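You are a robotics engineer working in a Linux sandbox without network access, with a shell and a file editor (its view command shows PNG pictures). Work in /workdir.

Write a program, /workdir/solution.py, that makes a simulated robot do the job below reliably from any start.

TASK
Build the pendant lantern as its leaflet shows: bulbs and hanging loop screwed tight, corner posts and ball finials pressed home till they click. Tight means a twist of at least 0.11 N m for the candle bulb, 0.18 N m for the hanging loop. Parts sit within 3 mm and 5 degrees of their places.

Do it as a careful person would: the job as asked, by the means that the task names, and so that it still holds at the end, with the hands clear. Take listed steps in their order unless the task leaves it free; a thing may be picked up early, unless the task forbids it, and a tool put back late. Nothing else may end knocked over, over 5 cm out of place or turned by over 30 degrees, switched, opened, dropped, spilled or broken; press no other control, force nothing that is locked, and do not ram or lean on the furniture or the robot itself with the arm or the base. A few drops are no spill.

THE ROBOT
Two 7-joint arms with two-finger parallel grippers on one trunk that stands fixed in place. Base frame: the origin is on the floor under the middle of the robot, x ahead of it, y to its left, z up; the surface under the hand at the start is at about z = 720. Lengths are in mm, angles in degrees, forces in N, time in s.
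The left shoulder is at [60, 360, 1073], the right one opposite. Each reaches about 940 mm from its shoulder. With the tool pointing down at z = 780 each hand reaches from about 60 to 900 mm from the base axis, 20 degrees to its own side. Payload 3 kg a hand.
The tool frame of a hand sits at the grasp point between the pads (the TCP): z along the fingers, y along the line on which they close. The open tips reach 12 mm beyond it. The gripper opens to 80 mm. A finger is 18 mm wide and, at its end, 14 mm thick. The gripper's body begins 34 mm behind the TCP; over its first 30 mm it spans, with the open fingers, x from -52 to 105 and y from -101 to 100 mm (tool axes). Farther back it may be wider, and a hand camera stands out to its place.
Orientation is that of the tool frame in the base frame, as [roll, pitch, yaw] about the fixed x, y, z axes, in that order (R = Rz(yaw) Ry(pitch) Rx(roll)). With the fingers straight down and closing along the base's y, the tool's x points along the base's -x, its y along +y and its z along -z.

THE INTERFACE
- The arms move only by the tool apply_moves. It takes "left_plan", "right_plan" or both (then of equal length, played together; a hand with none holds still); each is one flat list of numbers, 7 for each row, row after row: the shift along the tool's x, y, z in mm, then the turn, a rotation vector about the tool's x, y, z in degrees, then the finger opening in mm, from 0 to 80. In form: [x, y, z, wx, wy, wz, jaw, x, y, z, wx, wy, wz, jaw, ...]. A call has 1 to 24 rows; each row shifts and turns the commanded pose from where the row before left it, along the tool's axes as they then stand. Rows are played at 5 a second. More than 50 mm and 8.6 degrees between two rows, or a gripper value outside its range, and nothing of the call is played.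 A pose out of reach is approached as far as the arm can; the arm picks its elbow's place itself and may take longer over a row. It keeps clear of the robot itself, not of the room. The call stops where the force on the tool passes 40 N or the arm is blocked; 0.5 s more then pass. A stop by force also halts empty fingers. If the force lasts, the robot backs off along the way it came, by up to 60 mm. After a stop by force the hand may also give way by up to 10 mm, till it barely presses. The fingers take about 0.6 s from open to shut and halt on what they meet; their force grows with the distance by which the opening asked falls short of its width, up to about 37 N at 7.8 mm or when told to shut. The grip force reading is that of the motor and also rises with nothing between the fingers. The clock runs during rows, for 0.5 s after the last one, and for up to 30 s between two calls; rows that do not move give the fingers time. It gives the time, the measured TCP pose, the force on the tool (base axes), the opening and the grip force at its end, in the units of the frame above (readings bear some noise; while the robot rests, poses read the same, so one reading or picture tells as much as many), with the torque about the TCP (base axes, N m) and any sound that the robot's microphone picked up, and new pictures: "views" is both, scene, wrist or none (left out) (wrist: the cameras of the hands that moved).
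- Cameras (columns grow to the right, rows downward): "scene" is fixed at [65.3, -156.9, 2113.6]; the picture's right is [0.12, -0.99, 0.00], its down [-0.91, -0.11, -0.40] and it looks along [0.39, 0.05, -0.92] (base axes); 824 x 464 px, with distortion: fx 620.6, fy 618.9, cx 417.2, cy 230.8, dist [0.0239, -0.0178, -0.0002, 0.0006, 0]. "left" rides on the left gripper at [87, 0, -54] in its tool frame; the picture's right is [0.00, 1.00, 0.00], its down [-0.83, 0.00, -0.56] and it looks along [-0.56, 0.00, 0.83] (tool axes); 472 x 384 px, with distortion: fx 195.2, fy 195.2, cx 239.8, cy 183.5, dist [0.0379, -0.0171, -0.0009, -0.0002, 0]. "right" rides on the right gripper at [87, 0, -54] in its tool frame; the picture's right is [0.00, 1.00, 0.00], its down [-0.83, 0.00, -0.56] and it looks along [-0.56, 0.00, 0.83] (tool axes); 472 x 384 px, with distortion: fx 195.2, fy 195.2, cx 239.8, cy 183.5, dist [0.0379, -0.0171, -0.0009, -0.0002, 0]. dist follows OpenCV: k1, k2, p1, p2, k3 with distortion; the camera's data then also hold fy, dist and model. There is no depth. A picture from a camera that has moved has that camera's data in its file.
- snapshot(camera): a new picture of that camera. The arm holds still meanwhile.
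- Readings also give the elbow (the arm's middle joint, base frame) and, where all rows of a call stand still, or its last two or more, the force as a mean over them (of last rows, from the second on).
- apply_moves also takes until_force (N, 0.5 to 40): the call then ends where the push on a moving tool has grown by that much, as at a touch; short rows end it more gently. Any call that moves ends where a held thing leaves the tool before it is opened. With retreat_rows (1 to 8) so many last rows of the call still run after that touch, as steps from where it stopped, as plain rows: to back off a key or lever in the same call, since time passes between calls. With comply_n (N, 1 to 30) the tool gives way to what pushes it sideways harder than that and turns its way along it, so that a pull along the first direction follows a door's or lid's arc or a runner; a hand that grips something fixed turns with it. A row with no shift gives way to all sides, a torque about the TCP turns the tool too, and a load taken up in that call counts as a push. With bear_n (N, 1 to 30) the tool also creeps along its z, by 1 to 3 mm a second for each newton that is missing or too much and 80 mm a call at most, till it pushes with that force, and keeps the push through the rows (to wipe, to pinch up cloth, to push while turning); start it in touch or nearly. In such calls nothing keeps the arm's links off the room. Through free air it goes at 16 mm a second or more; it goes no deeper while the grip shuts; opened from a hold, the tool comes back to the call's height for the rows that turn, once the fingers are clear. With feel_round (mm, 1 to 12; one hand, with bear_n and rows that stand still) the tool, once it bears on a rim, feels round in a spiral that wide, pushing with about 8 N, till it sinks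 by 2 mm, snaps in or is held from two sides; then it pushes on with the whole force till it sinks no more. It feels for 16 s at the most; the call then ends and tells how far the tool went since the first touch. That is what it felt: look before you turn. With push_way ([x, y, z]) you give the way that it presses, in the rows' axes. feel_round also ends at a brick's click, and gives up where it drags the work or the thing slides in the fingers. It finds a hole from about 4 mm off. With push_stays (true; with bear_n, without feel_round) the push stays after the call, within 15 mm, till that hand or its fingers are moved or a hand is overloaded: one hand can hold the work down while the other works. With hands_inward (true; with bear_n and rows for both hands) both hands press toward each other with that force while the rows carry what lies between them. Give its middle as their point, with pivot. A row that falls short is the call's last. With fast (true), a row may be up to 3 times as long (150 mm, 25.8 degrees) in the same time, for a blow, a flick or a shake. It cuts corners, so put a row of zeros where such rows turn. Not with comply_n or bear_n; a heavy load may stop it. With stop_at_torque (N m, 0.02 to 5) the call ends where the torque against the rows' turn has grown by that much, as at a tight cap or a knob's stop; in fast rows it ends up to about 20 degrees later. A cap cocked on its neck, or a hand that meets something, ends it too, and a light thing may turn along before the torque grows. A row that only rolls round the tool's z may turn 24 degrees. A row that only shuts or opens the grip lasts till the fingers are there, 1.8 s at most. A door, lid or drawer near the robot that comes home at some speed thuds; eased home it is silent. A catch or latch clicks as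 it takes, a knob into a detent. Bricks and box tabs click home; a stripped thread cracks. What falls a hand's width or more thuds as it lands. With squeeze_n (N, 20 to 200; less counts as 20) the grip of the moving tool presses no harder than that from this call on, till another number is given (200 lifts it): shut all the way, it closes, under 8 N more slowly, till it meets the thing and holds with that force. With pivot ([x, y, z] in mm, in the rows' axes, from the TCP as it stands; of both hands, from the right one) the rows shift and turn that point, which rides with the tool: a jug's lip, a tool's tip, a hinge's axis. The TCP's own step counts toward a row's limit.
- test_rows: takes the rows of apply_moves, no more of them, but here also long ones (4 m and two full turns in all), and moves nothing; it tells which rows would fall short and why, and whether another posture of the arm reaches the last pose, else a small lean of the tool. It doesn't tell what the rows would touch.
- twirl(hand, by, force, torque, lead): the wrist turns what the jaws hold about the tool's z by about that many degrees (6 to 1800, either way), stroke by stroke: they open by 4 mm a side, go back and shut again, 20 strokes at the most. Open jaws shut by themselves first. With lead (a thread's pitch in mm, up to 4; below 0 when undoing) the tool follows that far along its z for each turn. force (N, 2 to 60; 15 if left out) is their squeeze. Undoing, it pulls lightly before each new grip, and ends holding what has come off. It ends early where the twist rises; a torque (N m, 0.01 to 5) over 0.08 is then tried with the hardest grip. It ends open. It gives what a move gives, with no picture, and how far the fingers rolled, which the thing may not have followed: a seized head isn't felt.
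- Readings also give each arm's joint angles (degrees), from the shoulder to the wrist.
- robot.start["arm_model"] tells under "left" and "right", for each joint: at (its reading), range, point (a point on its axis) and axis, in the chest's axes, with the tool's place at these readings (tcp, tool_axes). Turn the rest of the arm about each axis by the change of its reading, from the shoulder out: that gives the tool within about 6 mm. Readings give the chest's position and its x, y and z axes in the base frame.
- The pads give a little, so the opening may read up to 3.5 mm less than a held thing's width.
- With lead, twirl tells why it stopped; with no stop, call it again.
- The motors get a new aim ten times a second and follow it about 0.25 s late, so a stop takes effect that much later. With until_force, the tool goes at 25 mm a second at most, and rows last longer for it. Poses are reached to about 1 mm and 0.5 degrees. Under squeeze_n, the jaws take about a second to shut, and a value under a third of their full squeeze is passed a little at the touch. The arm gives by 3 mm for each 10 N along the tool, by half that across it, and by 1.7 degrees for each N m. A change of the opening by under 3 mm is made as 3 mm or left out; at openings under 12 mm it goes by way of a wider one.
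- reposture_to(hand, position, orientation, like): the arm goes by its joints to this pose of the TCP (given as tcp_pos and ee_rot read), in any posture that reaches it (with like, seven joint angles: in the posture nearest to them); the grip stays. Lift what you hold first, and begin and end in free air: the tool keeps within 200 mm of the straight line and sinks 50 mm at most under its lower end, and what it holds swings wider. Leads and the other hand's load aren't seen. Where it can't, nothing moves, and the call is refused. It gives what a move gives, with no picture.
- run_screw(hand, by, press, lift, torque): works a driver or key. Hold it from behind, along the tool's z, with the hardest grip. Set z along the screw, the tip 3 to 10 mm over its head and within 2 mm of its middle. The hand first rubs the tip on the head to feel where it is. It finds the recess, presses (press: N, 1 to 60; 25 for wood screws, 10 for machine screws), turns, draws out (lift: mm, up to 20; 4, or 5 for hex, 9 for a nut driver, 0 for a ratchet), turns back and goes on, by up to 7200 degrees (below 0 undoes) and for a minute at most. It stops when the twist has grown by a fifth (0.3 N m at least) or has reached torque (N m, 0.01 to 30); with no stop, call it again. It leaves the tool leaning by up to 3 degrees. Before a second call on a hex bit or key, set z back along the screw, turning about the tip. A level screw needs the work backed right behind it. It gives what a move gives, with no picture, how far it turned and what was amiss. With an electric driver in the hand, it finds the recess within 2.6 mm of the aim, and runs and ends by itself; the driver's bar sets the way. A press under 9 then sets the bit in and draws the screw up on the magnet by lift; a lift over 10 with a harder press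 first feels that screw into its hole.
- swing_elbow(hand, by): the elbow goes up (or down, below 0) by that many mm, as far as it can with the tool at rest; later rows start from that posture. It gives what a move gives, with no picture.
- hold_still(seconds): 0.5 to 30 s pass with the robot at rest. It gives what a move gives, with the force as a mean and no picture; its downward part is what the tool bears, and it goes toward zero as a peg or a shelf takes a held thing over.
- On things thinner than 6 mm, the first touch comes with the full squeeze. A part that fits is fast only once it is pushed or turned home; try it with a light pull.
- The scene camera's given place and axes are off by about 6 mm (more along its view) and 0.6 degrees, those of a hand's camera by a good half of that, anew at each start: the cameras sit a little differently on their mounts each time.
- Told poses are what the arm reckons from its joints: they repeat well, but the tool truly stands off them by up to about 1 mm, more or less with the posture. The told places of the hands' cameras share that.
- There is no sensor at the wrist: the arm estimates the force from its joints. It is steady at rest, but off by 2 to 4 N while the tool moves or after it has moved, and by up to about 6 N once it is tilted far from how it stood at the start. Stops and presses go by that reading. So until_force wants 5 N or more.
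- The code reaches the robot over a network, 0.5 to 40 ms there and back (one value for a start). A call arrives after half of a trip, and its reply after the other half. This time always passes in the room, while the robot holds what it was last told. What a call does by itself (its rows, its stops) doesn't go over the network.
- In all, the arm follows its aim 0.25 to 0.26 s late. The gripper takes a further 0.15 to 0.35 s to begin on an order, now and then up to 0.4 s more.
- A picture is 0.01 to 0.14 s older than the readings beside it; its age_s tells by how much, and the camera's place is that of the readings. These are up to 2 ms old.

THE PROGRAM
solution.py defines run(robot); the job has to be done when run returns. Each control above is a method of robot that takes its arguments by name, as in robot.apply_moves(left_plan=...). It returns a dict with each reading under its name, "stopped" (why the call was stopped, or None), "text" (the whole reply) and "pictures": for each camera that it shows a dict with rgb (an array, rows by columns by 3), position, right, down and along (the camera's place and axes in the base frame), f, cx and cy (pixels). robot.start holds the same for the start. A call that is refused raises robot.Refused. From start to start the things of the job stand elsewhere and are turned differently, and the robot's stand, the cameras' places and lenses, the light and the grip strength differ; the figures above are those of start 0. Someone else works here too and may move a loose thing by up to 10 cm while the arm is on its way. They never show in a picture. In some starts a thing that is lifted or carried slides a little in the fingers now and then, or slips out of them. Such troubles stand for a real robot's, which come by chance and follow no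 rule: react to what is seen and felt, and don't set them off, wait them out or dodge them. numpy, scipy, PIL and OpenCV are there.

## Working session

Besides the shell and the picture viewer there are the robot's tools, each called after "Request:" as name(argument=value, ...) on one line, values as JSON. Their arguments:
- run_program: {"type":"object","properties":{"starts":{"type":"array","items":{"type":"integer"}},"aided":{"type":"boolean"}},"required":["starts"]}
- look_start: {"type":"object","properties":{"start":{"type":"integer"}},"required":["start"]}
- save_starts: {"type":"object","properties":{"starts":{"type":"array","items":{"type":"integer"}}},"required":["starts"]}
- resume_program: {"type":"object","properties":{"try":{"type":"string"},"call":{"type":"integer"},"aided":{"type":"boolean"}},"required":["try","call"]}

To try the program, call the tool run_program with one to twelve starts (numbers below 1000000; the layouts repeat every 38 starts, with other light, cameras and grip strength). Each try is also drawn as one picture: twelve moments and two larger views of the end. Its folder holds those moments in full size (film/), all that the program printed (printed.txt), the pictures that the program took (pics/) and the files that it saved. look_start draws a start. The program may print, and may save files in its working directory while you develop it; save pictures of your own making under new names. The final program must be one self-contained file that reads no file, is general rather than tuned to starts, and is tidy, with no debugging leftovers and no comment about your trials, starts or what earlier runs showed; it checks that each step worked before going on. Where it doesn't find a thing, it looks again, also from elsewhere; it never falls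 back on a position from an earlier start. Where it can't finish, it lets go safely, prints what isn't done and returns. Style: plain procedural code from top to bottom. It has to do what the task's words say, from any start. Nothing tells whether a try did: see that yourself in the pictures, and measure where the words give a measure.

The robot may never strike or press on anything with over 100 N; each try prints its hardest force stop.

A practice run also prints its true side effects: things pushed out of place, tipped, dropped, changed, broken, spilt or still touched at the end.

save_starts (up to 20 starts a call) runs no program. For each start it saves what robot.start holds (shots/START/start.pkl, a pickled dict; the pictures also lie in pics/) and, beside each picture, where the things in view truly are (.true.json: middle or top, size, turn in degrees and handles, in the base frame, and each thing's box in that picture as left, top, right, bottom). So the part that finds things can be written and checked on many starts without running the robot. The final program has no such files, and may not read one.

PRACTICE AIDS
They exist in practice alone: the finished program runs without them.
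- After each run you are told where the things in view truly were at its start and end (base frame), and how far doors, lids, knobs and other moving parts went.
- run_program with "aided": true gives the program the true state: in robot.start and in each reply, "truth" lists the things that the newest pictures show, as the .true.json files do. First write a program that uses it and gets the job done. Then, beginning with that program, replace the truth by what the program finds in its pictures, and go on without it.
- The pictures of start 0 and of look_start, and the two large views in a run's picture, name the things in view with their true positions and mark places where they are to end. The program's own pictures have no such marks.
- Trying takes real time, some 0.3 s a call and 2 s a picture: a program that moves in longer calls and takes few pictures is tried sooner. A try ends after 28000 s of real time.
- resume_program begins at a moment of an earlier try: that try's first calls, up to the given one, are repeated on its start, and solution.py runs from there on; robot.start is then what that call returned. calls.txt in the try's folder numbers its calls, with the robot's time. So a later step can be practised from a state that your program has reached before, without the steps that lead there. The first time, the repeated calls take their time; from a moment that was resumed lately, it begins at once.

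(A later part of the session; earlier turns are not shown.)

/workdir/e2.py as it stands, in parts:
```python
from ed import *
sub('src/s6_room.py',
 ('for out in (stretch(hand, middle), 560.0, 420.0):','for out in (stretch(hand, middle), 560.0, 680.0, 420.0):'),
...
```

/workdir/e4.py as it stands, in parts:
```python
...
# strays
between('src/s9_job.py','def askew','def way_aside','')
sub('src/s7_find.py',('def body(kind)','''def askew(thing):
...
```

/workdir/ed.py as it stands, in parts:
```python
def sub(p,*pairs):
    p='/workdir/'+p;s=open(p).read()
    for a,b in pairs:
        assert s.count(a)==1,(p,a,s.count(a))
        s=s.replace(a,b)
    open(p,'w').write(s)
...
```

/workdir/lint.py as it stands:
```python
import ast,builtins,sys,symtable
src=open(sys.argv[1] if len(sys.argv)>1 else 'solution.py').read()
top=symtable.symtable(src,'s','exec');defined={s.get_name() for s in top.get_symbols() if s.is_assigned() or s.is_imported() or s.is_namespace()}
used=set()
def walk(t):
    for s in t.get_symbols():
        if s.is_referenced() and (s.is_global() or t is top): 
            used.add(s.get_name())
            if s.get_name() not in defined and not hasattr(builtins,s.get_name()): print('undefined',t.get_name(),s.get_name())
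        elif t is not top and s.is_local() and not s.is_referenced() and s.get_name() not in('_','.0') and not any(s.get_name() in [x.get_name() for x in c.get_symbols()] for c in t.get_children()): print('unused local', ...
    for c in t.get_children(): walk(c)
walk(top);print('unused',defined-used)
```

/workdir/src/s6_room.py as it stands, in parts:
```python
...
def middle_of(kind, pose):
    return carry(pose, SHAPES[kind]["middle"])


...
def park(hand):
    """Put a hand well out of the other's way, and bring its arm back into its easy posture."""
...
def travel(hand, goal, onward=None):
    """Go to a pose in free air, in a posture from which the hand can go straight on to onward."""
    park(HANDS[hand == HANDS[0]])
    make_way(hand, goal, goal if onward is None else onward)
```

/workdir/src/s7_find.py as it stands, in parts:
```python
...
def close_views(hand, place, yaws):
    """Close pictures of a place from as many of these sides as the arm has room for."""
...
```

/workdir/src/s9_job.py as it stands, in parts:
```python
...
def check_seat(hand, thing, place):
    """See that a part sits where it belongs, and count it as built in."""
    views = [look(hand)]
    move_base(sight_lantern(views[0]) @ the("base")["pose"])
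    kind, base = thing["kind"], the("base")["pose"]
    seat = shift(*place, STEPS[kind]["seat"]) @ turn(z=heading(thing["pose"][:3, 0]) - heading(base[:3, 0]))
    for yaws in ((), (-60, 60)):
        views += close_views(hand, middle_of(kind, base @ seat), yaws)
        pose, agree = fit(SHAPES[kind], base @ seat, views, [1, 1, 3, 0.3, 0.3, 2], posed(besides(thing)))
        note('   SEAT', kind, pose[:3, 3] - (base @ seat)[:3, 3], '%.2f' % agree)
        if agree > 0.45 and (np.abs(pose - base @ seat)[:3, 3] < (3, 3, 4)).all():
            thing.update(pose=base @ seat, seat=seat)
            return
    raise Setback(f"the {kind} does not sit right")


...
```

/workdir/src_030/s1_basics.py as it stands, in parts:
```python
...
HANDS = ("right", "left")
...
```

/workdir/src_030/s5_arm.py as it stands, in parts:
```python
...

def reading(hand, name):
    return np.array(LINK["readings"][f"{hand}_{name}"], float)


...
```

```bash
cd /workdir; cat ed.py; cat sb.sh; cat seg.sh; cat ev.sh; cat m2.py; cat src/s4_vision.py
```

```text
def sub(p,*pairs):
    p='/workdir/'+p;s=open(p).read()
    for a,b in pairs:
        assert s.count(a)==1,(p,a,s.count(a))
        s=s.replace(a,b)
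    open(p,'w').write(s)
def between(p,a,b,new):
    p='/workdir/'+p;s=open(p).read();i=s.index(a);j=s.index(b,i+1) if b else len(s)
    open(p,'w').write(s[:i]+new+s[j:])
#!/bin/bash
# sb.sh run [starts]: setbacks
r=$(printf %03d $1); shift
for d in $(if [ $# = 0 ]; then ls -dv runs/${r}_*; else for s in "$@"; do echo runs/${r}_start$s; done; fi); do
echo "== $d: $(awk '/^#/{n=$1} /^SETBACK/{s=$0; sub(/ \[.*/,"",s); print n, substr(s,9,48)}' $d/trace.txt | sed 's/the //g' | tr '\n' ';')"; done
#!/bin/bash
# seg.sh run start from to [width]: trace lines between call numbers
awk -v a=$3 -v b=$4 '/^#/{n=substr($1,2)+0} n>=a&&n<=b' /workdir/runs/$(printf %03d $1)_start$2/trace.txt | grep -v ' [rl] 1  ' | sed "s/ q \[[^]]*\]//; s/stopped in row//; s/([a-z]* hand): the force on the tool changed by as much as was asked[^{]*/FORCE /; s/{'until_force': /uf/; s/{'squeeze_n': 200}/jaw/; s/\(look [0-9]*\) .*/\1/; s/  */ /g; s/\[ /[/g; s/ \]/]/g" | cut -c1-${5:-200}
#!/bin/bash
# events only
d=${1:-$(ls -d /workdir/runs/* | tail -1)}
grep -v '^#\|stroke\|CHECKPOINT' $d/trace.txt | sed 's/  */ /g; s/\[ /[/g; s/ \]/]/g' | cut -c1-${2:-170}
import os,glob;os.environ["OPENBLAS_NUM_THREADS"]="1"
for f in sorted(glob.glob('/workdir/src/s*.py'))+['/workdir/devlib.py']: exec(compile(open(f).read(),f,'exec'))
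class Fake:
    Refused=KeyError
    def __init__(s,n): s.start=pickle.load(open(f'/workdir/shots/{n}/start.pkl','rb'))
def truth(s):
    import json
    d={}
    for f in glob.glob(f'/workdir/shots/{s}/pics/*.true.json'):
        for t in json.load(open(f))['things']: d[(t['name'],tuple(t['centre']))]=t
    return list(d.values())
def state(run,n):
    d=rundir(run);connect(Fake(int(d.split('start')[-1].split('_')[0])%38 if int(d.split('start')[-1].split('_')[0])%38<20 else 0))
    s=pickle.load(open(f'{d}/state_{n}.pkl','rb'))
    THINGS[:] = s['THINGS']; EYES.update(s['EYES']); TINTS.update(s['TINTS']); ARMS.update(s['ARMS']); ROOM.update(s['ROOM'])
    if 'table' in s['ROOM']: ROOM['edges']=ConvexHull(ROOM['table']).equations
    LINK['readings']=s.get('read') or [r for r in records(d+'/pics.pkl') if r['tag']<=n][-1]['read']
def rundir(run): return glob.glob('/workdir/runs/%03d_*'%run)[0] if isinstance(run,int) else '/workdir/runs/'+run
def recs(run,s):
    connect(Fake(s%38 if s%38<20 else 0));return records('/workdir/runs/%03d_start%d/pics.pkl'%(run,s))
def st(run,s,n): state('%03d_start%d'%(run,s),n)
def at(R,n): return next(i for i,r in enumerate(R) if r['tag']>=n)
def shown(rec,kinds=None,size=480,full=True,things=None):
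    v=scene(rec)
    if things is not None: THINGS[:]=things
    items=[(SHAPES[t['kind']],v['tool']@t['grip'] if t is ARMS[v['hand']]['load'] else t['pose']) for t in THINGS if kinds is None or t['kind'] in kinds]
    im=overlay(v,items,size=size,full=full);cv2.putText(im,'#%d'%rec['tag'],(3,15),0,.5,(0,0,255),1);return im

# ---------------------------------------------------------------- pictures

EYES = {}  # each hand camera's pose in its tool frame
TINTS = {}  # the table's hue in each hand camera


def ramp(value, start, end):
    return np.clip((value - start) / (end - start), 0, 1)


def colour_shares(rgb, hand):
    """How much each pixel looks brass, black, white, wooden and table green.

    Hues are taken relative to the table's, which a camera's first picture gives beside the grey gripper.
    """
    smooth = cv2.GaussianBlur(rgb, (0, 0), 0.7)
    logs = np.log(smooth + 6)
    hues, light = logs[..., ::2] - logs[..., 1:2], logs[..., 1]
    if hand not in TINTS:
        grey = np.median(hues[-12:], axis=(0, 1))
        table = (hues < grey - (0.05, 0.04)).all(2)
        TINTS[hand] = np.median(hues[table], axis=0) if table.mean() > 0.03 else grey - (0.11, 0.14)
    red, blue = cv2.split(hues - TINTS[hand])
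    glare = ramp(smooth[..., 1], 215, 240) * ramp(blue, 0.03, -0.03)
    warm = np.maximum(ramp(red - 0.5 * blue, 0.18, 0.34), glare)
    yellow = np.maximum(ramp(-blue - 0.7 * red, -0.04, 0.04), glare)
    green = ramp(red, 0.085, 0.04) * ramp(blue, 0.17, 0.09) * (1 - warm)
    table = green > 0.8
    dark = ramp(light - np.median(light[table] if table.mean() > 0.03 else light), -0.35, -0.65)
    plain = np.clip(1 - warm - green, 0, 1)
    return np.dstack([warm * yellow, plain * dark, plain * (1 - dark), warm * (1 - yellow),
                      green]).astype(np.float32)


def make_view(picture, hand, tool, jaw):
    rgb = picture["rgb"].astype(np.float32)
    if hand not in EYES:
        told = shift(*picture["position"])
        axes = np.column_stack([picture["right"], picture["down"], picture["along"]])
        told[:3, :3] = Rotation.from_matrix(axes).as_matrix()
        EYES[hand] = inverse(tool) @ told
    red, green, blue = cv2.split(rgb)
    return {"hand": hand, "tool": tool, "jaw": jaw, "colours": colour_shares(rgb, hand),
            "tones": np.dstack([0.3 * red + 0.6 * green + 0.1 * blue, 2.5 * (red - green), blue - green]),
            "focal": np.array([picture["f"], picture.get("fy", picture["f"])]),
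            "centre": np.array([picture["cx"], picture["cy"]]),
            "dist": np.array(picture.get("dist", np.zeros(5)), float)}


def camera(view):
    return view["tool"] @ EYES[view["hand"]]


def project(view, points):
    """The pixels of points; what lies beside or behind the camera lands outside the picture."""
    local = carry(inverse(camera(view)), points)
    flat = local[..., :2] / np.maximum(local[..., 2:], 1.0)
    x, y = np.clip(flat[..., 0], -1.5, 1.5), np.clip(flat[..., 1], -1.5, 1.5)
    k1, k2, p1, p2, k3 = view["dist"]
    r2 = np.minimum(x * x + y * y, 2.6)
    flat = flat * (1 + r2 * (k1 + r2 * (k2 + r2 * k3)))[..., None]
    flat[..., 0] += 2 * p1 * x * y + p2 * (r2 + 2 * x * x)
    flat[..., 1] += p1 * (r2 + 2 * y * y) + 2 * p2 * x * y
    return np.clip(flat, -40, 40) * view["focal"] + view["centre"]


def sample(image, pixels):
    grid = np.asarray(pixels, np.float32).reshape(len(pixels), -1, 2)
    values = cv2.remap(image, grid, None, cv2.INTER_LINEAR, borderMode=cv2.BORDER_REPLICATE)
    return values.reshape(*np.shape(pixels)[:-1], *image.shape[2:])


def in_picture(view, pixels, border=5):
    rows, columns = view["colours"].shape[:2]
    return ((pixels > border) & (pixels < (columns - 1 - border, rows - 1 - border))).all(-1)


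def in_sight(view, points, others, grow=2.0):
    """Which points the picture shows, with these (shape, pose) pairs and the hand in the way."""
    seen = in_picture(view, project(view, points))
    for form, pose in others + gripper_at(view["tool"], view["jaw"]):
        if seen.any():
            seen[seen] = ~hidden_by(form, pose, points[seen], camera(view)[:3, 3], grow)
    return seen


def paint(view, shapes, colour=None):
    """The silhouette of these (shape, pose) pairs, or that of their solids of one colour."""
    mask = np.zeros(view["colours"].shape[:2], np.uint8)
    solids = [carry(pose, solid["corners"]) for form, pose in shapes for solid in form["solids"]
              if colour in (None, solid["colour"])]
    if solids:
        corners, cuts = np.vstack(solids), np.cumsum([len(solid) for solid in solids])[:-1]
        pixels, depths = np.round(project(view, corners) * 16).astype(np.int32), carry(inverse(camera(view)), corners)[:, 2]
        for outline, depth in zip(np.split(pixels, cuts), np.split(depths, cuts)):
            if (depth > 5).sum() > 2:
                cv2.fillConvexPoly(mask, cv2.convexHull(outline[depth > -40]), 1, shift=4)
    return mask


# ---------------------------------------------------------------- fitting shapes to edges

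def edge_points(view, form, pose, others):
    """The shape's edges that show against another colour: points, outward normals, sorts, colours."""
    eye = carry(inverse(pose), camera(view)[:3, 3])
    point, tangent, first, second = (form["creases"][:, i:i + 3] for i in (0, 3, 6, 9))
    sort, sight = form["creases"][:, 12], unit(eye - point)
    front, back = (first * sight).sum(1), (second * sight).sum(1)
    normal = unit(np.cross(tangent, sight))
    outward = np.where(sort[:, None] == HOLE, second, first + second)
    normal *= np.sign((normal * outward).sum(1))[:, None]
    shown = np.where(sort == HOLE, front > 0.3, front * back < 0)
    shown &= np.abs((tangent * sight).sum(1)) < 0.96
    rows = [np.column_stack([point, normal, form["creases"][:, 12:]])[shown]]

    centre, axis, radius, slope, colour = np.split(form["limbs"], [3, 6, 7, 8], axis=1)
    height = ((eye - centre) * axis).sum(1, keepdims=True)
    toward = eye - centre - height * axis
    cosine = (radius + slope * height) / np.maximum(np.linalg.norm(toward, axis=1, keepdims=True), 1e-6)
    sine = np.sqrt(np.maximum(1 - cosine ** 2, 0))
    for side in (-1, 1):
        way = cosine * unit(toward) + side * sine * np.cross(axis, unit(toward))
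        rows.append(np.column_stack([centre + radius * way, unit(way - slope * axis),
                                     np.full(len(way), OUTLINE), colour])[sine[:, 0] > 0.25])

    rows = np.vstack(rows)
    points, normals = carry(pose, rows[:, :3]), rows[:, 3:6] @ pose[:3, :3].T
    keep = in_sight(view, points, others) & ~hidden_by(form, pose, points, camera(view)[:3, 3], -0.4)
    if keep.any():
        pixels, ways, _ = across_edges(view, points, normals)
        around = others + gripper_at(view["tool"], view["jaw"])
        for colour in np.unique(rows[keep, 7]):
            own, other = paint(view, [(form, pose)], colour), paint(view, around, colour)
            backed = sample(own | other, pixels + 2.5 * ways) | sample(other, pixels)
            keep &= ~((backed > 0) & (rows[:, 7] == colour) & (rows[:, 6] == OUTLINE))
    return rows[keep]


def across_edges(view, points, normals):
    """Each edge point's pixel, its outward way in the picture and the pixels per mm that way."""
    pixels = project(view, points)
    along = unit(project(view, points + 0.2 * np.cross(normals, unit(points - camera(view)[:3, 3]))) - pixels)
    ways = along[:, ::-1] * (1, -1)
    gains = ((project(view, points + 0.2 * normals) - pixels) * ways).sum(1) / 0.2
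    return pixels, ways * np.sign(gains)[:, None], np.abs(gains)


def find_edges(view, pixels, ways, sorts, colours, reach):
    """How many pixels outward each edge truly lies, and how clear it is (0 to 1)."""
    steps = np.arange(-reach - 3, reach + 3.01, 0.5)
    line = pixels[:, None] + steps[:, None] * ways[:, None]
    beside = 0.7 * ways[:, None, ::-1] * (1, -1)
    tones = (sample(view["tones"], line + beside) + sample(view["tones"], line - beside)) / 2
    shares = sample(view["colours"], line)
    each = np.arange(len(pixels))
    own = shares[each, :, colours.astype(int)]
    own += (colours == BRASS)[:, None] * shares[..., WOOD] * 0.5 + (colours == WOOD)[:, None] * shares[..., BRASS]
    own = np.where((sorts == HOLE)[:, None], np.log(tones[..., 0] + 6), own)
    drop = np.zeros_like(own)
    drop[:, 3:-3] = np.clip(own[:, :-6] - own[:, 6:], 0, 1)
    change = np.zeros_like(tones)
    change[:, 1:-1] = tones[:, 2:] - tones[:, :-2]
    change[(sorts == HOLE) | (colours == BLACK), :, 1:] *= 0.3
    steep = cv2.GaussianBlur(np.linalg.norm(change, axis=2), (3, 1), 0)
    merit = np.sqrt(steep) * drop * np.exp(-0.5 * (steps / reach) ** 2) * (np.abs(steps) <= reach)
    best = merit.argmax(1).clip(4, len(steps) - 5)
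    clear = ramp(drop[each, best], 0.1, 0.4)
    for _ in range(2):
        best += np.stack([steep[each, best + i] for i in (-1, 0, 1)]).argmax(0) - 1
    before, peak, after = (steep[each, best + i] for i in (-1, 0, 1))
    fine = np.clip(0.5 * (after - before) / np.maximum(2 * peak - before - after, 1e-3), -1, 1)
    return steps[best] + 0.5 * fine, clear * ramp(peak, 2, 10)


def nudged(pose, twist, about):
    """The pose shifted by twist[:3] and turned by twist[3:] about a point, in outer axes."""
    return shift(*(about + twist[:3])) @ turn(*twist[3:]) @ shift(*-about) @ pose


def fit(form, pose, views, leeway, others=(), reach=6.0, axes=np.eye(3), eye_leeway=None):
    """Fit a shape to the edges in some views.

    leeway is how far the pose may be off along and about the given axes. With eye_leeway, the
    camera's place on the hand is fitted too. Gives the pose and the share of edges that agree.
    """
    sigmas = np.hstack([leeway, 0.3, np.zeros(6) if eye_leeway is None else eye_leeway])
    stiffness = 1 / np.maximum(sigmas, 1e-4) ** 2
    total, agree = np.zeros(13), 0.0
    reaches = [r for r in (reach, reach, 0.7 * reach, 0.5 * reach, 0.3 * reach) if r > 2] + [2, 2, 1.5, 1.5]
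    for count, span in enumerate(reaches):
        if count % 2 == 0:
            edges = [edge_points(view, form, pose, list(others)) for view in views]
        about, slopes, gaps, clears = carry(pose, form["middle"]), [], [], []
        for view, rows in zip(views, edges):
            if len(rows) < 4:
                continue
            points, normals, eye = carry(pose, rows[:, :3]), rows[:, 3:6] @ pose[:3, :3].T, camera(view)
            pixels, ways, gains = across_edges(view, points, normals)
            gap, clear = find_edges(view, pixels, ways, rows[:, 6], rows[:, 7], np.ceil(2 * span) / 2)
            pull = normals * gains[:, None]
            slopes.append(np.column_stack([
                pull @ axes, np.radians(np.cross(points - about, pull)) @ axes, rows[:, 6] == OUTLINE,
                -pull @ eye[:3, :3], -np.radians(np.cross(points - eye[:3, 3], pull)) @ eye[:3, :3]]))
            gaps.append(gap - total[6] * (rows[:, 6] == OUTLINE))
            clears.append(clear)
        if not slopes:
            return pose, 0.0
        slopes, gaps, clears = np.vstack(slopes), np.hstack(gaps), np.hstack(clears)
        step = np.zeros(13)
        for scale in (span, 0.5 * span, 0.25 * span):
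            weights = 2 * clears / (1 + ((gaps - slopes @ step) / scale) ** 2) ** 2
            step = np.linalg.solve((slopes.T * weights) @ slopes + np.diag(stiffness),
                                   slopes.T @ (weights * gaps) - stiffness * total)
        total += step
        pose = nudged(pose, np.hstack([axes @ step[:3], axes @ step[3:6]]), about)
        if eye_leeway is not None:
            EYES[views[0]["hand"]] = EYES[views[0]["hand"]] @ shift(*step[7:10]) @ turn(*step[10:])
        agree = float(np.mean((np.abs(gaps - slopes @ step) < 0.8) & (clears > 0.2)))
    return pose, agree
```

```bash
cd /workdir; cp -r src src_032b; cat > e5.py <<'EOF'
from ed import *
sub('src/s9_job.py',
("""    for yaws in ((), (-60, 60)):
        views += close_views(hand, middle_of(kind, base @ seat), yaws)
""","""    for eye, yaws in ((hand, ()), (hand, (-60, 60)), (hand, (120, 0, -120)), (other_hand(hand), (-120, -40, 40, 120))):
        views += close_views(eye, middle_of(kind, base @ seat), yaws)
"""))
sub('src/s6_room.py',("park(HANDS[hand == HANDS[0]])","park(other_hand(hand))"))
sub('src/s5_arm.py',("""def reading(hand, name):""","""def other_hand(hand):
    return HANDS[hand == HANDS[0]]


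def reading(hand, name):"""))
EOF
python3 e5.py; ./mk.sh -; python3 lint.py | grep -v "unused local"
```

```text
undefined restore STATE
unused {'time', 'skin', 'core'}
```

Request:
run_program(starts=[0,1,2,4,6,9,12,13,14,19,43,48], aided=true)

```text
start 0: the program ran to its end; ended at 1989 s after 963 calls; force stops 0; side effects: none; picture: runs/033_start0/film.png
truly, at the start (base frame, mm): lantern base middle [675.0, -150.0, 765.0], turned -90.0 degrees; drip cup middle [587.0, -451.0, 726.0], turned 118.0 degrees; candle sleeve middle [541.0, -382.0, 747.0], turned 169.0 degrees; drip cup middle [598.0, -317.0, 726.0], turned 25.0 degrees; candle sleeve middle [523.0, -45.0, 747.0], turned 87.0 degrees; drip cup middle [811.0, -141.0, 726.0], turned 100.0 degrees; candle sleeve middle [835.0, -68.0, 747.0], turned -158.0 degrees; lantern roof middle [715.0, 78.0, 756.0], turned -88.0 degrees; crown collar middle [735.0, -565.0, 726.0], turned -89.0 degrees; candle bulb middle [866.0, -494.0, 736.0], turned -126.0 degrees; candle bulb middle [534.0, -177.0, 736.0], turned -114.0 degrees; candle bulb middle [533.0, -249.0, 736.0], turned 7.0 degrees; corner post middle [557.0, 249.0, 825.0], turned -89.0 degrees; ball finial middle [483.0, -198.0, 729.0], turned -151.0 degrees; corner post middle [613.0, 249.0, 825.0], turned -89.0 degrees; ball finial middle [488.0, 59.0, 729.0], turned 142.0 degrees
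truly, at the end (base frame, mm): lantern base middle [674.0, -150.0, 765.0], turned -90.0 degrees; drip cup middle [656.0, -182.0, 748.0], turned 104.0 degrees; candle sleeve middle [655.0, -183.0, 781.0], turned 166.0 degrees; drip cup middle [712.0, -151.0, 748.0], turned 26.0 degrees; candle sleeve middle [711.0, -150.0, 781.0], turned 87.0 degrees; drip cup middle [656.0, -118.0, 748.0], turned 41.0 degrees; candle sleeve middle [656.0, -119.0, 781.0], turned 157.0 degrees; lantern roof middle [674.0, -150.0, 939.0], turned -91.0 degrees; crown collar middle [674.0, -150.0, 961.0], turned -84.0 degrees; candle bulb middle [656.0, -118.0, 837.0], turned 149.0 degrees; candle bulb middle [711.0, -150.0, 837.0], turned -50.0 degrees; candle bulb middle [656.0, -182.0, 837.0], turned -138.0 degrees; corner post middle [747.0, -223.0, 826.0], turned -90.0 degrees; ball finial middle [601.0, -224.0, 928.0], turned -84.0 degrees; ball finial middle [747.0, -223.0, 928.0], turned -99.0 degrees; corner post middle [601.0, -224.0, 826.0], turned -90.0 degrees
Setback: the finial slipped out of the fingers.
The lantern is built.

start 1: the program ran to its end; ended at 1767 s after 821 calls; force stops 0; side effects: none; picture: runs/033_start1/film.png
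truly, at the start (base frame, mm): lantern base middle [607.0, -17.0, 765.0], turned 178.0 degrees; drip cup middle [451.0, 110.0, 726.0], turned -149.0 degrees; candle sleeve middle [502.0, -329.0, 747.0], turned -170.0 degrees; drip cup middle [413.0, 184.0, 726.0], turned -148.0 degrees; candle sleeve middle [573.0, -369.0, 747.0], turned -112.0 degrees; drip cup middle [384.0, -115.0, 726.0], turned 62.0 degrees; candle sleeve middle [659.0, 109.0, 747.0], turned -110.0 degrees; lantern roof middle [582.0, 261.0, 756.0], turned -98.0 degrees; crown collar middle [400.0, -286.0, 726.0], turned 159.0 degrees; candle bulb middle [464.0, -180.0, 736.0], turned -173.0 degrees; candle bulb middle [612.0, -181.0, 736.0], turned -24.0 degrees; candle bulb middle [356.0, -175.0, 736.0], turned 43.0 degrees; corner post middle [490.0, 433.0, 825.0], turned -90.0 degrees; ball finial middle [744.0, 157.0, 729.0], turned 39.0 degrees; corner post middle [546.0, 433.0, 825.0], turned -90.0 degrees; ball finial middle [391.0, 349.0, 729.0], turned 129.0 degrees
truly, at the end (base frame, mm): lantern base middle [606.0, -17.0, 765.0], turned 178.0 degrees; drip cup middle [606.0, -54.0, 748.0], turned -151.0 degrees; candle sleeve middle [575.0, 2.0, 781.0], turned -157.0 degrees; drip cup middle [639.0, 1.0, 748.0], turned -152.0 degrees; candle sleeve middle [639.0, 0.0, 781.0], turned -114.0 degrees; drip cup middle [575.0, 3.0, 748.0], turned 44.0 degrees; candle sleeve middle [606.0, -53.0, 781.0], turned -110.0 degrees; lantern roof middle [606.0, -17.0, 939.0], turned -92.0 degrees; crown collar middle [607.0, -17.0, 961.0], turned 157.0 degrees; candle bulb middle [575.0, 3.0, 837.0], turned 172.0 degrees; candle bulb middle [605.0, -54.0, 837.0], turned -128.0 degrees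; candle bulb middle [639.0, 0.0, 837.0], turned 97.0 degrees; ball finial middle [536.0, 58.0, 928.0], turned 86.0 degrees; corner post middle [531.0, -88.0, 826.0], turned -92.0 degrees; ball finial middle [531.0, -88.0, 928.0], turned -122.0 degrees; corner post middle [682.0, 54.0, 826.0], turned -92.0 degrees
The lantern is built.

start 2: the program ran to its end; ended at 2391 s after 1107 calls; force stops 0; side effects: none; picture: runs/033_start2/film.png
truly, at the start (base frame, mm): lantern base middle [547.0, -34.0, 765.0], turned 0.0 degrees; drip cup middle [480.0, -463.0, 726.0], turned 91.0 degrees; candle sleeve middle [357.0, -133.0, 747.0], turned 67.0 degrees; drip cup middle [364.0, -245.0, 726.0], turned -16.0 degrees; candle sleeve middle [262.0, -114.0, 747.0], turned -155.0 degrees; drip cup middle [693.0, -169.0, 726.0], turned -59.0 degrees; candle sleeve middle [512.0, -266.0, 747.0], turned -155.0 degrees; lantern roof middle [516.0, 170.0, 756.0], turned -89.0 degrees; crown collar middle [343.0, -72.0, 726.0], turned -47.0 degrees; candle bulb middle [632.0, -178.0, 736.0], turned -44.0 degrees; candle bulb middle [476.0, -215.0, 736.0], turned -71.0 degrees; candle bulb middle [548.0, -167.0, 736.0], turned -140.0 degrees; corner post middle [321.0, 313.0, 825.0], turned -89.0 degrees; ball finial middle [374.0, 217.0, 729.0], turned 80.0 degrees; corner post middle [377.0, 313.0, 825.0], turned -89.0 degrees; ball finial middle [540.0, 349.0, 729.0], turned -177.0 degrees
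truly, at the end (base frame, mm): lantern base middle [546.0, -35.0, 765.0], turned 0.0 degrees; drip cup middle [546.0, 2.0, 748.0], turned 90.0 degrees; candle sleeve middle [578.0, -53.0, 781.0], turned 67.0 degrees; drip cup middle [578.0, -54.0, 748.0], turned -14.0 degrees; candle sleeve middle [514.0, -53.0, 781.0], turned -165.0 degrees; drip cup middle [514.0, -53.0, 748.0], turned -45.0 degrees; candle sleeve middle [547.0, 2.0, 781.0], turned -156.0 degrees; lantern roof middle [546.0, -35.0, 939.0], turned -90.0 degrees; crown collar middle [546.0, -35.0, 961.0], turned -39.0 degrees; candle bulb middle [546.0, 2.0, 837.0], turned 157.0 degrees; candle bulb middle [578.0, -53.0, 837.0], turned -64.0 degrees; candle bulb middle [514.0, -53.0, 837.0], turned 175.0 degrees; corner post middle [618.0, -108.0, 826.0], turned -91.0 degrees; ball finial middle [472.0, -107.0, 928.0], turned -101.0 degrees; corner post middle [619.0, 38.0, 826.0], turned -90.0 degrees; ball finial middle [473.0, 39.0, 928.0], turned 169.0 degrees
Setback: the cup slipped out of the fingers.
Setback: the sleeve slipped out of the fingers.
Setback: the finial slipped out of the fingers.
Setback: the collar slipped out of the fingers.
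Setback: a collar is no longer where it was.
The lantern is built.

start 4: the program ran to its end; ended at 1826 s after 836 calls; force stops 0; side effects: none; picture: runs/033_start4/film.png
truly, at the start (base frame, mm): lantern base middle [661.0, 63.0, 765.0], turned -83.0 degrees; drip cup middle [639.0, -199.0, 726.0], turned 107.0 degrees; candle sleeve middle [478.0, -212.0, 747.0], turned 175.0 degrees; drip cup middle [832.0, 78.0, 726.0], turned 159.0 degrees; candle sleeve middle [817.0, -193.0, 747.0], turned 52.0 degrees; drip cup middle [547.0, -133.0, 726.0], turned 162.0 degrees; candle sleeve middle [474.0, 89.0, 747.0], turned 6.0 degrees; lantern roof middle [718.0, 271.0, 756.0], turned -88.0 degrees; crown collar middle [612.0, -382.0, 726.0], turned 11.0 degrees; candle bulb middle [599.0, -162.0, 736.0], turned 142.0 degrees; candle bulb middle [498.0, -7.0, 736.0], turned -147.0 degrees; candle bulb middle [558.0, -61.0, 736.0], turned 115.0 degrees; corner post middle [497.0, 438.0, 825.0], turned -98.0 degrees; ball finial middle [477.0, 247.0, 729.0], turned 150.0 degrees; corner post middle [553.0, 430.0, 825.0], turned -98.0 degrees; ball finial middle [515.0, 145.0, 729.0], turned -31.0 degrees
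truly, at the end (base frame, mm): lantern base middle [662.0, 63.0, 765.0], turned -83.0 degrees; drip cup middle [647.0, 29.0, 748.0], turned 98.0 degrees; candle sleeve middle [698.0, 68.0, 781.0], turned 166.0 degrees; drip cup middle [639.0, 93.0, 748.0], turned 166.0 degrees; candle sleeve middle [639.0, 93.0, 781.0], turned 42.0 degrees; drip cup middle [699.0, 66.0, 748.0], turned 155.0 degrees; candle sleeve middle [647.0, 29.0, 781.0], turned 2.0 degrees; lantern roof middle [662.0, 63.0, 939.0], turned -84.0 degrees; crown collar middle [661.0, 62.0, 961.0], turned 16.0 degrees; candle bulb middle [647.0, 29.0, 837.0], turned -16.0 degrees; candle bulb middle [640.0, 92.0, 837.0], turned 165.0 degrees; candle bulb middle [699.0, 67.0, 837.0], turned 106.0 degrees; corner post middle [581.0, 127.0, 826.0], turned -84.0 degrees; ball finial middle [743.0, -2.0, 928.0], turned -112.0 degrees; corner post middle [598.0, -18.0, 826.0], turned -83.0 degrees; ball finial middle [598.0, -18.0, 928.0], turned -95.0 degrees
The lantern is built.

start 6: the program ran to its end; ended at 1815 s after 818 calls; force stops 0; side effects: none; picture: runs/033_start6/film.png
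truly, at the start (base frame, mm): lantern base middle [675.0, -68.0, 765.0], turned 5.0 degrees; drip cup middle [526.0, -241.0, 726.0], turned 144.0 degrees; candle sleeve middle [614.0, -234.0, 747.0], turned 143.0 degrees; drip cup middle [429.0, -279.0, 726.0], turned -2.0 degrees; candle sleeve middle [724.0, -244.0, 747.0], turned 50.0 degrees; drip cup middle [462.0, -414.0, 726.0], turned 103.0 degrees; candle sleeve middle [704.0, -474.0, 747.0], turned -172.0 degrees; lantern roof middle [600.0, 161.0, 756.0], turned -83.0 degrees; crown collar middle [518.0, -135.0, 726.0], turned -61.0 degrees; candle bulb middle [744.0, -394.0, 736.0], turned 61.0 degrees; candle bulb middle [759.0, -337.0, 736.0], turned 166.0 degrees; candle bulb middle [480.0, -313.0, 736.0], turned -169.0 degrees; corner post middle [586.0, 341.0, 825.0], turned -95.0 degrees; ball finial middle [472.0, -14.0, 729.0], turned 101.0 degrees; corner post middle [642.0, 336.0, 825.0], turned -95.0 degrees; ball finial middle [449.0, -220.0, 729.0], turned 176.0 degrees
truly, at the end (base frame, mm): lantern base middle [674.0, -69.0, 765.0], turned 5.0 degrees; drip cup middle [708.0, -85.0, 748.0], turned 149.0 degrees; candle sleeve middle [670.0, -33.0, 781.0], turned 148.0 degrees; drip cup middle [671.0, -33.0, 748.0], turned -10.0 degrees; candle sleeve middle [643.0, -91.0, 781.0], turned 52.0 degrees; drip cup middle [644.0, -90.0, 748.0], turned 108.0 degrees; candle sleeve middle [708.0, -84.0, 781.0], turned -166.0 degrees; lantern roof middle [674.0, -69.0, 939.0], turned -85.0 degrees; crown collar middle [673.0, -70.0, 961.0], turned -56.0 degrees; candle bulb middle [644.0, -91.0, 837.0], turned -75.0 degrees; candle bulb middle [708.0, -85.0, 837.0], turned -71.0 degrees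; candle bulb middle [670.0, -32.0, 837.0], turned 164.0 degrees; corner post middle [753.0, -135.0, 826.0], turned -85.0 degrees; ball finial middle [740.0, 10.0, 928.0], turned 58.0 degrees; corner post middle [608.0, -149.0, 826.0], turned -84.0 degrees; ball finial middle [608.0, -149.0, 928.0], turned -173.0 degrees
The lantern is built.

start 9: the program ran to its end; ended at 1857 s after 827 calls; force stops 0; side effects: none; picture: runs/033_start9/film.png
truly, at the start (base frame, mm): lantern base middle [725.0, -4.0, 765.0], turned -81.0 degrees; drip cup middle [553.0, -22.0, 726.0], turned -179.0 degrees; candle sleeve middle [691.0, -231.0, 747.0], turned 180.0 degrees; drip cup middle [878.0, -206.0, 726.0], turned 178.0 degrees; candle sleeve middle [647.0, -155.0, 747.0], turned 9.0 degrees; drip cup middle [609.0, -250.0, 726.0], turned -135.0 degrees; candle sleeve middle [714.0, -411.0, 747.0], turned 85.0 degrees; lantern roof middle [801.0, 215.0, 756.0], turned -88.0 degrees; crown collar middle [701.0, -154.0, 726.0], turned -19.0 degrees; candle bulb middle [811.0, -200.0, 736.0], turned -60.0 degrees; candle bulb middle [745.0, -178.0, 736.0], turned -71.0 degrees; candle bulb middle [773.0, -443.0, 736.0], turned -94.0 degrees; corner post middle [675.0, 363.0, 825.0], turned -81.0 degrees; ball finial middle [526.0, 278.0, 729.0], turned 40.0 degrees; corner post middle [730.0, 372.0, 825.0], turned -81.0 degrees; ball finial middle [579.0, -127.0, 729.0], turned 32.0 degrees
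truly, at the end (base frame, mm): lantern base middle [724.0, -5.0, 765.0], turned -81.0 degrees; drip cup middle [760.0, 1.0, 748.0], turned 175.0 degrees; candle sleeve middle [760.0, 1.0, 781.0], turned 174.0 degrees; drip cup middle [700.0, 24.0, 748.0], turned 144.0 degrees; candle sleeve middle [710.0, -40.0, 781.0], turned 3.0 degrees; drip cup middle [710.0, -38.0, 748.0], turned -141.0 degrees; candle sleeve middle [700.0, 23.0, 781.0], turned 78.0 degrees; lantern roof middle [724.0, -5.0, 939.0], turned -80.0 degrees; crown collar middle [723.0, -4.0, 961.0], turned -12.0 degrees; candle bulb middle [700.0, 24.0, 837.0], turned 168.0 degrees; candle bulb middle [710.0, -39.0, 837.0], turned -71.0 degrees; candle bulb middle [760.0, 1.0, 837.0], turned -56.0 degrees; corner post middle [807.0, -65.0, 826.0], turned -81.0 degrees; ball finial middle [807.0, -65.0, 928.0], turned -78.0 degrees; corner post middle [784.0, 79.0, 826.0], turned -81.0 degrees; ball finial middle [640.0, 56.0, 928.0], turned 133.0 degrees
The lantern is built.

start 12: the program ran to its end; ended at 1948 s after 921 calls; force stops 0; side effects: none; picture: runs/033_start12/film.png
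truly, at the start (base frame, mm): lantern base middle [663.0, -1.0, 765.0], turned -79.0 degrees; drip cup middle [552.0, -234.0, 726.0], turned -69.0 degrees; candle sleeve middle [646.0, -134.0, 747.0], turned -52.0 degrees; drip cup middle [476.0, -26.0, 726.0], turned 21.0 degrees; candle sleeve middle [494.0, -206.0, 747.0], turned -9.0 degrees; drip cup middle [823.0, -220.0, 726.0], turned -86.0 degrees; candle sleeve middle [789.0, -138.0, 747.0], turned -131.0 degrees; lantern roof middle [651.0, 212.0, 756.0], turned -81.0 degrees; crown collar middle [697.0, -214.0, 726.0], turned 36.0 degrees; candle bulb middle [421.0, -284.0, 736.0], turned 123.0 degrees; candle bulb middle [664.0, -440.0, 735.0], turned -148.0 degrees; candle bulb middle [473.0, -97.0, 736.0], turned 34.0 degrees; corner post middle [560.0, 372.0, 825.0], turned -81.0 degrees; ball finial middle [438.0, 35.0, 729.0], turned -177.0 degrees; corner post middle [615.0, 380.0, 825.0], turned -81.0 degrees; ball finial middle [465.0, 380.0, 729.0], turned -97.0 degrees
truly, at the end (base frame, mm): lantern base middle [662.0, -1.0, 765.0], turned -79.0 degrees; drip cup middle [650.0, -36.0, 748.0], turned -89.0 degrees; candle sleeve middle [650.0, -37.0, 781.0], turned -55.0 degrees; drip cup middle [699.0, 5.0, 748.0], turned 47.0 degrees; candle sleeve middle [699.0, 5.0, 781.0], turned -15.0 degrees; drip cup middle [639.0, 27.0, 748.0], turned -90.0 degrees; candle sleeve middle [637.0, 27.0, 781.0], turned -136.0 degrees; lantern roof middle [661.0, -1.0, 939.0], turned -80.0 degrees; crown collar middle [662.0, -1.0, 961.0], turned 46.0 degrees; candle bulb middle [650.0, -36.0, 837.0], turned -131.0 degrees; candle bulb middle [638.0, 27.0, 837.0], turned 175.0 degrees; candle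 bulb middle [698.0, 6.0, 837.0], turned -55.0 degrees; corner post middle [747.0, -60.0, 826.0], turned -79.0 degrees; ball finial middle [747.0, -60.0, 928.0], turned -102.0 degrees; corner post middle [577.0, 57.0, 826.0], turned -79.0 degrees; ball finial middle [577.0, 57.0, 928.0], turned 90.0 degrees
Setback: the base is not to be seen.
The lantern is built.

start 13: the program ran to its end; ended at 1984 s after 909 calls; force stops 0; side effects: none; picture: runs/033_start13/film.png
truly, at the start (base frame, mm): lantern base middle [534.0, -154.0, 765.0], turned 87.0 degrees; drip cup middle [894.0, -219.0, 726.0], turned 43.0 degrees; candle sleeve middle [701.0, -183.0, 747.0], turned 119.0 degrees; drip cup middle [546.0, -322.0, 726.0], turned 114.0 degrees; candle sleeve middle [403.0, -160.0, 747.0], turned 94.0 degrees; drip cup middle [747.0, -279.0, 726.0], turned -48.0 degrees; candle sleeve middle [433.0, -314.0, 747.0], turned 83.0 degrees; lantern roof middle [639.0, 89.0, 756.0], turned -63.0 degrees; crown collar middle [714.0, -122.0, 726.0], turned 58.0 degrees; candle bulb middle [747.0, -450.0, 736.0], turned -144.0 degrees; candle bulb middle [400.0, -238.0, 736.0], turned -122.0 degrees; candle bulb middle [440.0, -482.0, 736.0], turned 155.0 degrees; corner post middle [547.0, 274.0, 825.0], turned -87.0 degrees; ball finial middle [431.0, 90.0, 729.0], turned -100.0 degrees; corner post middle [603.0, 277.0, 825.0], turned -87.0 degrees; ball finial middle [470.0, 34.0, 729.0], turned 123.0 degrees
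truly, at the end (base frame, mm): lantern base middle [533.0, -154.0, 765.0], turned 87.0 degrees; drip cup middle [496.0, -152.0, 748.0], turned -20.0 degrees; candle sleeve middle [550.0, -188.0, 781.0], turned 116.0 degrees; drip cup middle [554.0, -122.0, 748.0], turned 112.0 degrees; candle sleeve middle [554.0, -122.0, 781.0], turned 91.0 degrees; drip cup middle [550.0, -187.0, 748.0], turned -51.0 degrees; candle sleeve middle [497.0, -152.0, 781.0], turned 80.0 degrees; lantern roof middle [533.0, -154.0, 939.0], turned -93.0 degrees; crown collar middle [533.0, -153.0, 961.0], turned 54.0 degrees; candle bulb middle [550.0, -187.0, 837.0], turned -38.0 degrees; candle bulb middle [496.0, -152.0, 837.0], turned -143.0 degrees; candle bulb middle [553.0, -123.0, 837.0], turned 127.0 degrees; corner post middle [603.0, -230.0, 826.0], turned -93.0 degrees; ball finial middle [610.0, -84.0, 928.0], turned 38.0 degrees; corner post middle [464.0, -77.0, 826.0], turned -93.0 degrees; ball finial middle [464.0, -77.0, 928.0], turned -154.0 degrees
The lantern is built.

start 14: the program ran to its end; ended at 1951 s after 898 calls; force stops 0; side effects: none; picture: runs/033_start14/film.png
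truly, at the start (base frame, mm): lantern base middle [662.0, -136.0, 765.0], turned -86.0 degrees; drip cup middle [715.0, -321.0, 726.0], turned 36.0 degrees; candle sleeve middle [569.0, 13.0, 747.0], turned 125.0 degrees; drip cup middle [810.0, -91.0, 726.0], turned 10.0 degrees; candle sleeve middle [488.0, -331.0, 747.0], turned 91.0 degrees; drip cup middle [834.0, -342.0, 726.0], turned 155.0 degrees; candle sleeve middle [777.0, -276.0, 747.0], turned 56.0 degrees; lantern roof middle [713.0, 100.0, 756.0], turned -88.0 degrees; crown collar middle [796.0, -203.0, 726.0], turned 56.0 degrees; candle bulb middle [502.0, -487.0, 736.0], turned 82.0 degrees; candle bulb middle [594.0, -270.0, 736.0], turned 114.0 degrees; candle bulb middle [805.0, -417.0, 736.0], turned 128.0 degrees; corner post middle [572.0, 276.0, 825.0], turned -89.0 degrees; ball finial middle [570.0, 106.0, 729.0], turned -125.0 degrees; corner post middle [628.0, 277.0, 825.0], turned -89.0 degrees; ball finial middle [510.0, 116.0, 729.0], turned -21.0 degrees
truly, at the end (base frame, mm): lantern base middle [662.0, -137.0, 765.0], turned -86.0 degrees; drip cup middle [699.0, -134.0, 748.0], turned 54.0 degrees; candle sleeve middle [698.0, -135.0, 781.0], turned 114.0 degrees; drip cup middle [641.0, -106.0, 748.0], turned -31.0 degrees; drip cup middle [646.0, -171.0, 748.0], turned 159.0 degrees; candle sleeve middle [647.0, -170.0, 781.0], turned 60.0 degrees; lantern roof middle [662.0, -137.0, 939.0], turned -87.0 degrees; crown collar middle [662.0, -137.0, 961.0], turned 60.0 degrees; candle bulb middle [646.0, -170.0, 837.0], turned -124.0 degrees; candle bulb middle [641.0, -106.0, 837.0], turned 102.0 degrees; candle bulb middle [699.0, -134.0, 837.0], turned -47.0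 degrees; corner post middle [740.0, -205.0, 826.0], turned -86.0 degrees; ball finial middle [730.0, -59.0, 928.0], turned 57.0 degrees; corner post middle [730.0, -59.0, 826.0], turned -86.0 degrees; ball finial middle [740.0, -205.0, 928.0], turned -94.0 degrees; corner post middle [584.0, -69.0, 826.0], turned -86.0 degrees
The lantern is built.

start 19: the program ran to its end; ended at 2073 s after 969 calls; force stops 0; side effects: none; picture: runs/033_start19/film.png
truly, at the start (base frame, mm): lantern base middle [565.0, -121.0, 765.0], turned 99.0 degrees; drip cup middle [390.0, -399.0, 726.0], turned -144.0 degrees; candle sleeve middle [735.0, -189.0, 747.0], turned 19.0 degrees; drip cup middle [726.0, -405.0, 726.0], turned -70.0 degrees; candle sleeve middle [474.0, -532.0, 747.0], turned -60.0 degrees; drip cup middle [432.0, 30.0, 726.0], turned -7.0 degrees; candle sleeve middle [437.0, -332.0, 747.0], turned -139.0 degrees; lantern roof middle [590.0, 141.0, 756.0], turned -86.0 degrees; crown collar middle [364.0, -293.0, 726.0], turned 157.0 degrees; candle bulb middle [694.0, -259.0, 736.0], turned 81.0 degrees; candle bulb middle [385.0, -462.0, 735.0], turned -84.0 degrees; candle bulb middle [526.0, -304.0, 736.0], turned 93.0 degrees; corner post middle [532.0, 283.0, 825.0], turned -89.0 degrees; ball finial middle [719.0, 42.0, 729.0], turned 8.0 degrees; corner post middle [588.0, 284.0, 825.0], turned -89.0 degrees; ball finial middle [388.0, -178.0, 729.0], turned -89.0 degrees
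truly, at the end (base frame, mm): lantern base middle [565.0, -121.0, 765.0], turned 98.0 degrees; drip cup middle [528.0, -126.0, 748.0], turned -166.0 degrees; candle sleeve middle [587.0, -150.0, 781.0], turned 12.0 degrees; drip cup middle [579.0, -87.0, 748.0], turned -77.0 degrees; candle sleeve middle [578.0, -86.0, 781.0], turned -67.0 degrees; drip cup middle [588.0, -149.0, 748.0], turned 1.0 degrees; candle sleeve middle [528.0, -126.0, 781.0], turned -115.0 degrees; lantern roof middle [565.0, -121.0, 939.0], turned -82.0 degrees; crown collar middle [565.0, -121.0, 961.0], turned 165.0 degrees; candle bulb middle [588.0, -150.0, 837.0], turned -22.0 degrees; candle bulb middle [528.0, -126.0, 837.0], turned -68.0 degrees; candle bulb middle [578.0, -86.0, 837.0], turned 137.0 degrees; corner post middle [647.0, -183.0, 826.0], turned -82.0 degrees; ball finial middle [482.0, -59.0, 928.0], turned 112.0 degrees; corner post middle [482.0, -59.0, 826.0], turned -82.0 degrees; ball finial middle [503.0, -204.0, 928.0], turned 174.0 degrees
Setback: the finial slipped out of the fingers.
The lantern is built.

start 43: the program ran to its end; ended at 1830 s after 797 calls; force stops 0; side effects: none; picture: runs/033_start43/film.png
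truly, at the start (base frame, mm): lantern base middle [627.0, -8.0, 765.0], turned -82.0 degrees; drip cup middle [464.0, 127.0, 726.0], turned 101.0 degrees; candle sleeve middle [702.0, -162.0, 747.0], turned 87.0 degrees; drip cup middle [820.0, -167.0, 726.0], turned 116.0 degrees; candle sleeve middle [762.0, -26.0, 747.0], turned -38.0 degrees; drip cup middle [691.0, -447.0, 726.0], turned -150.0 degrees; candle sleeve middle [443.0, 35.0, 747.0], turned 53.0 degrees; lantern roof middle [660.0, 215.0, 756.0], turned -175.0 degrees; crown collar middle [815.0, -254.0, 726.0], turned -166.0 degrees; candle bulb middle [614.0, -156.0, 736.0], turned -71.0 degrees; candle bulb middle [404.0, -243.0, 736.0], turned -179.0 degrees; candle bulb middle [738.0, -204.0, 736.0], turned -156.0 degrees; corner post middle [592.0, 387.0, 825.0], turned -93.0 degrees; ball finial middle [435.0, -71.0, 729.0], turned 9.0 degrees; corner post middle [648.0, 384.0, 825.0], turned -93.0 degrees; ball finial middle [421.0, 293.0, 729.0], turned -142.0 degrees
truly, at the end (base frame, mm): lantern base middle [627.0, -7.0, 765.0], turned -80.0 degrees; drip cup middle [614.0, -42.0, 748.0], turned 96.0 degrees; candle sleeve middle [616.0, -42.0, 781.0], turned 99.0 degrees; drip cup middle [603.0, 21.0, 748.0], turned 111.0 degrees; candle sleeve middle [603.0, 21.0, 781.0], turned -44.0 degrees; drip cup middle [664.0, -1.0, 748.0], turned -125.0 degrees; candle sleeve middle [663.0, -1.0, 781.0], turned 47.0 degrees; lantern roof middle [627.0, -7.0, 939.0], turned -171.0 degrees; crown collar middle [627.0, -8.0, 961.0], turned -172.0 degrees; candle bulb middle [604.0, 21.0, 837.0], turned -146.0 degrees; candle bulb middle [614.0, -42.0, 837.0], turned 169.0 degrees;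 candle bulb middle [664.0, -1.0, 837.0], turned -42.0 degrees; corner post middle [543.0, 52.0, 826.0], turned -80.0 degrees; ball finial middle [543.0, 52.0, 928.0], turned 122.0 degrees; corner post middle [687.0, 77.0, 826.0], turned -80.0 degrees; ball finial middle [711.0, -67.0, 928.0], turned -86.0 degrees
The lantern is built.

start 48: the program ran to its end; ended at 1904 s after 891 calls; force stops 0; side effects: none; picture: runs/033_start48/film.png
truly, at the start (base frame, mm): lantern base middle [675.0, 0.0, 765.0], turned -90.0 degrees; drip cup middle [858.0, -191.0, 726.0], turned 20.0 degrees; candle sleeve middle [463.0, 155.0, 747.0], turned 20.0 degrees; drip cup middle [565.0, -408.0, 726.0], turned -108.0 degrees; candle sleeve middle [832.0, -100.0, 747.0], turned 34.0 degrees; drip cup middle [490.0, -86.0, 726.0], turned -110.0 degrees; candle sleeve middle [480.0, -181.0, 747.0], turned -143.0 degrees; lantern roof middle [624.0, 219.0, 756.0], turned -94.0 degrees; crown collar middle [761.0, -148.0, 726.0], turned 169.0 degrees; candle bulb middle [477.0, -38.0, 735.0], turned 154.0 degrees; candle bulb middle [678.0, -238.0, 736.0], turned -43.0 degrees; candle bulb middle [722.0, -404.0, 736.0], turned 24.0 degrees; corner post middle [582.0, 373.0, 825.0], turned -89.0 degrees; ball finial middle [492.0, 372.0, 729.0], turned -142.0 degrees; corner post middle [638.0, 374.0, 825.0], turned -89.0 degrees; ball finial middle [518.0, 79.0, 729.0], turned 82.0 degrees
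truly, at the end (base frame, mm): lantern base middle [674.0, 0.0, 765.0], turned -90.0 degrees; drip cup middle [656.0, 32.0, 748.0], turned 20.0 degrees; candle sleeve middle [710.0, 0.0, 781.0], turned 19.0 degrees; drip cup middle [712.0, 0.0, 748.0], turned -105.0 degrees; candle sleeve middle [656.0, 32.0, 781.0], turned 30.0 degrees; drip cup middle [657.0, -32.0, 748.0], turned -95.0 degrees; candle sleeve middle [657.0, -32.0, 781.0], turned -142.0 degrees; lantern roof middle [674.0, 0.0, 939.0], turned -90.0 degrees; crown collar middle [674.0, -1.0, 961.0], turned 169.0 degrees; candle bulb middle [711.0, 0.0, 837.0], turned -169.0 degrees; candle bulb middle [656.0, 32.0, 837.0], turned 160.0 degrees; candle bulb middle [656.0, -32.0, 837.0], turned -63.0 degrees; corner post middle [748.0, -73.0, 826.0], turned -90.0 degrees; ball finial middle [601.0, 73.0, 928.0], turned 71.0 degrees; corner post middle [602.0, -73.0, 826.0], turned -90.0 degrees; ball finial middle [602.0, -73.0, 928.0], turned -116.0 degrees
Setback: the loop slipped out of the fingers.
The lantern is built.
```

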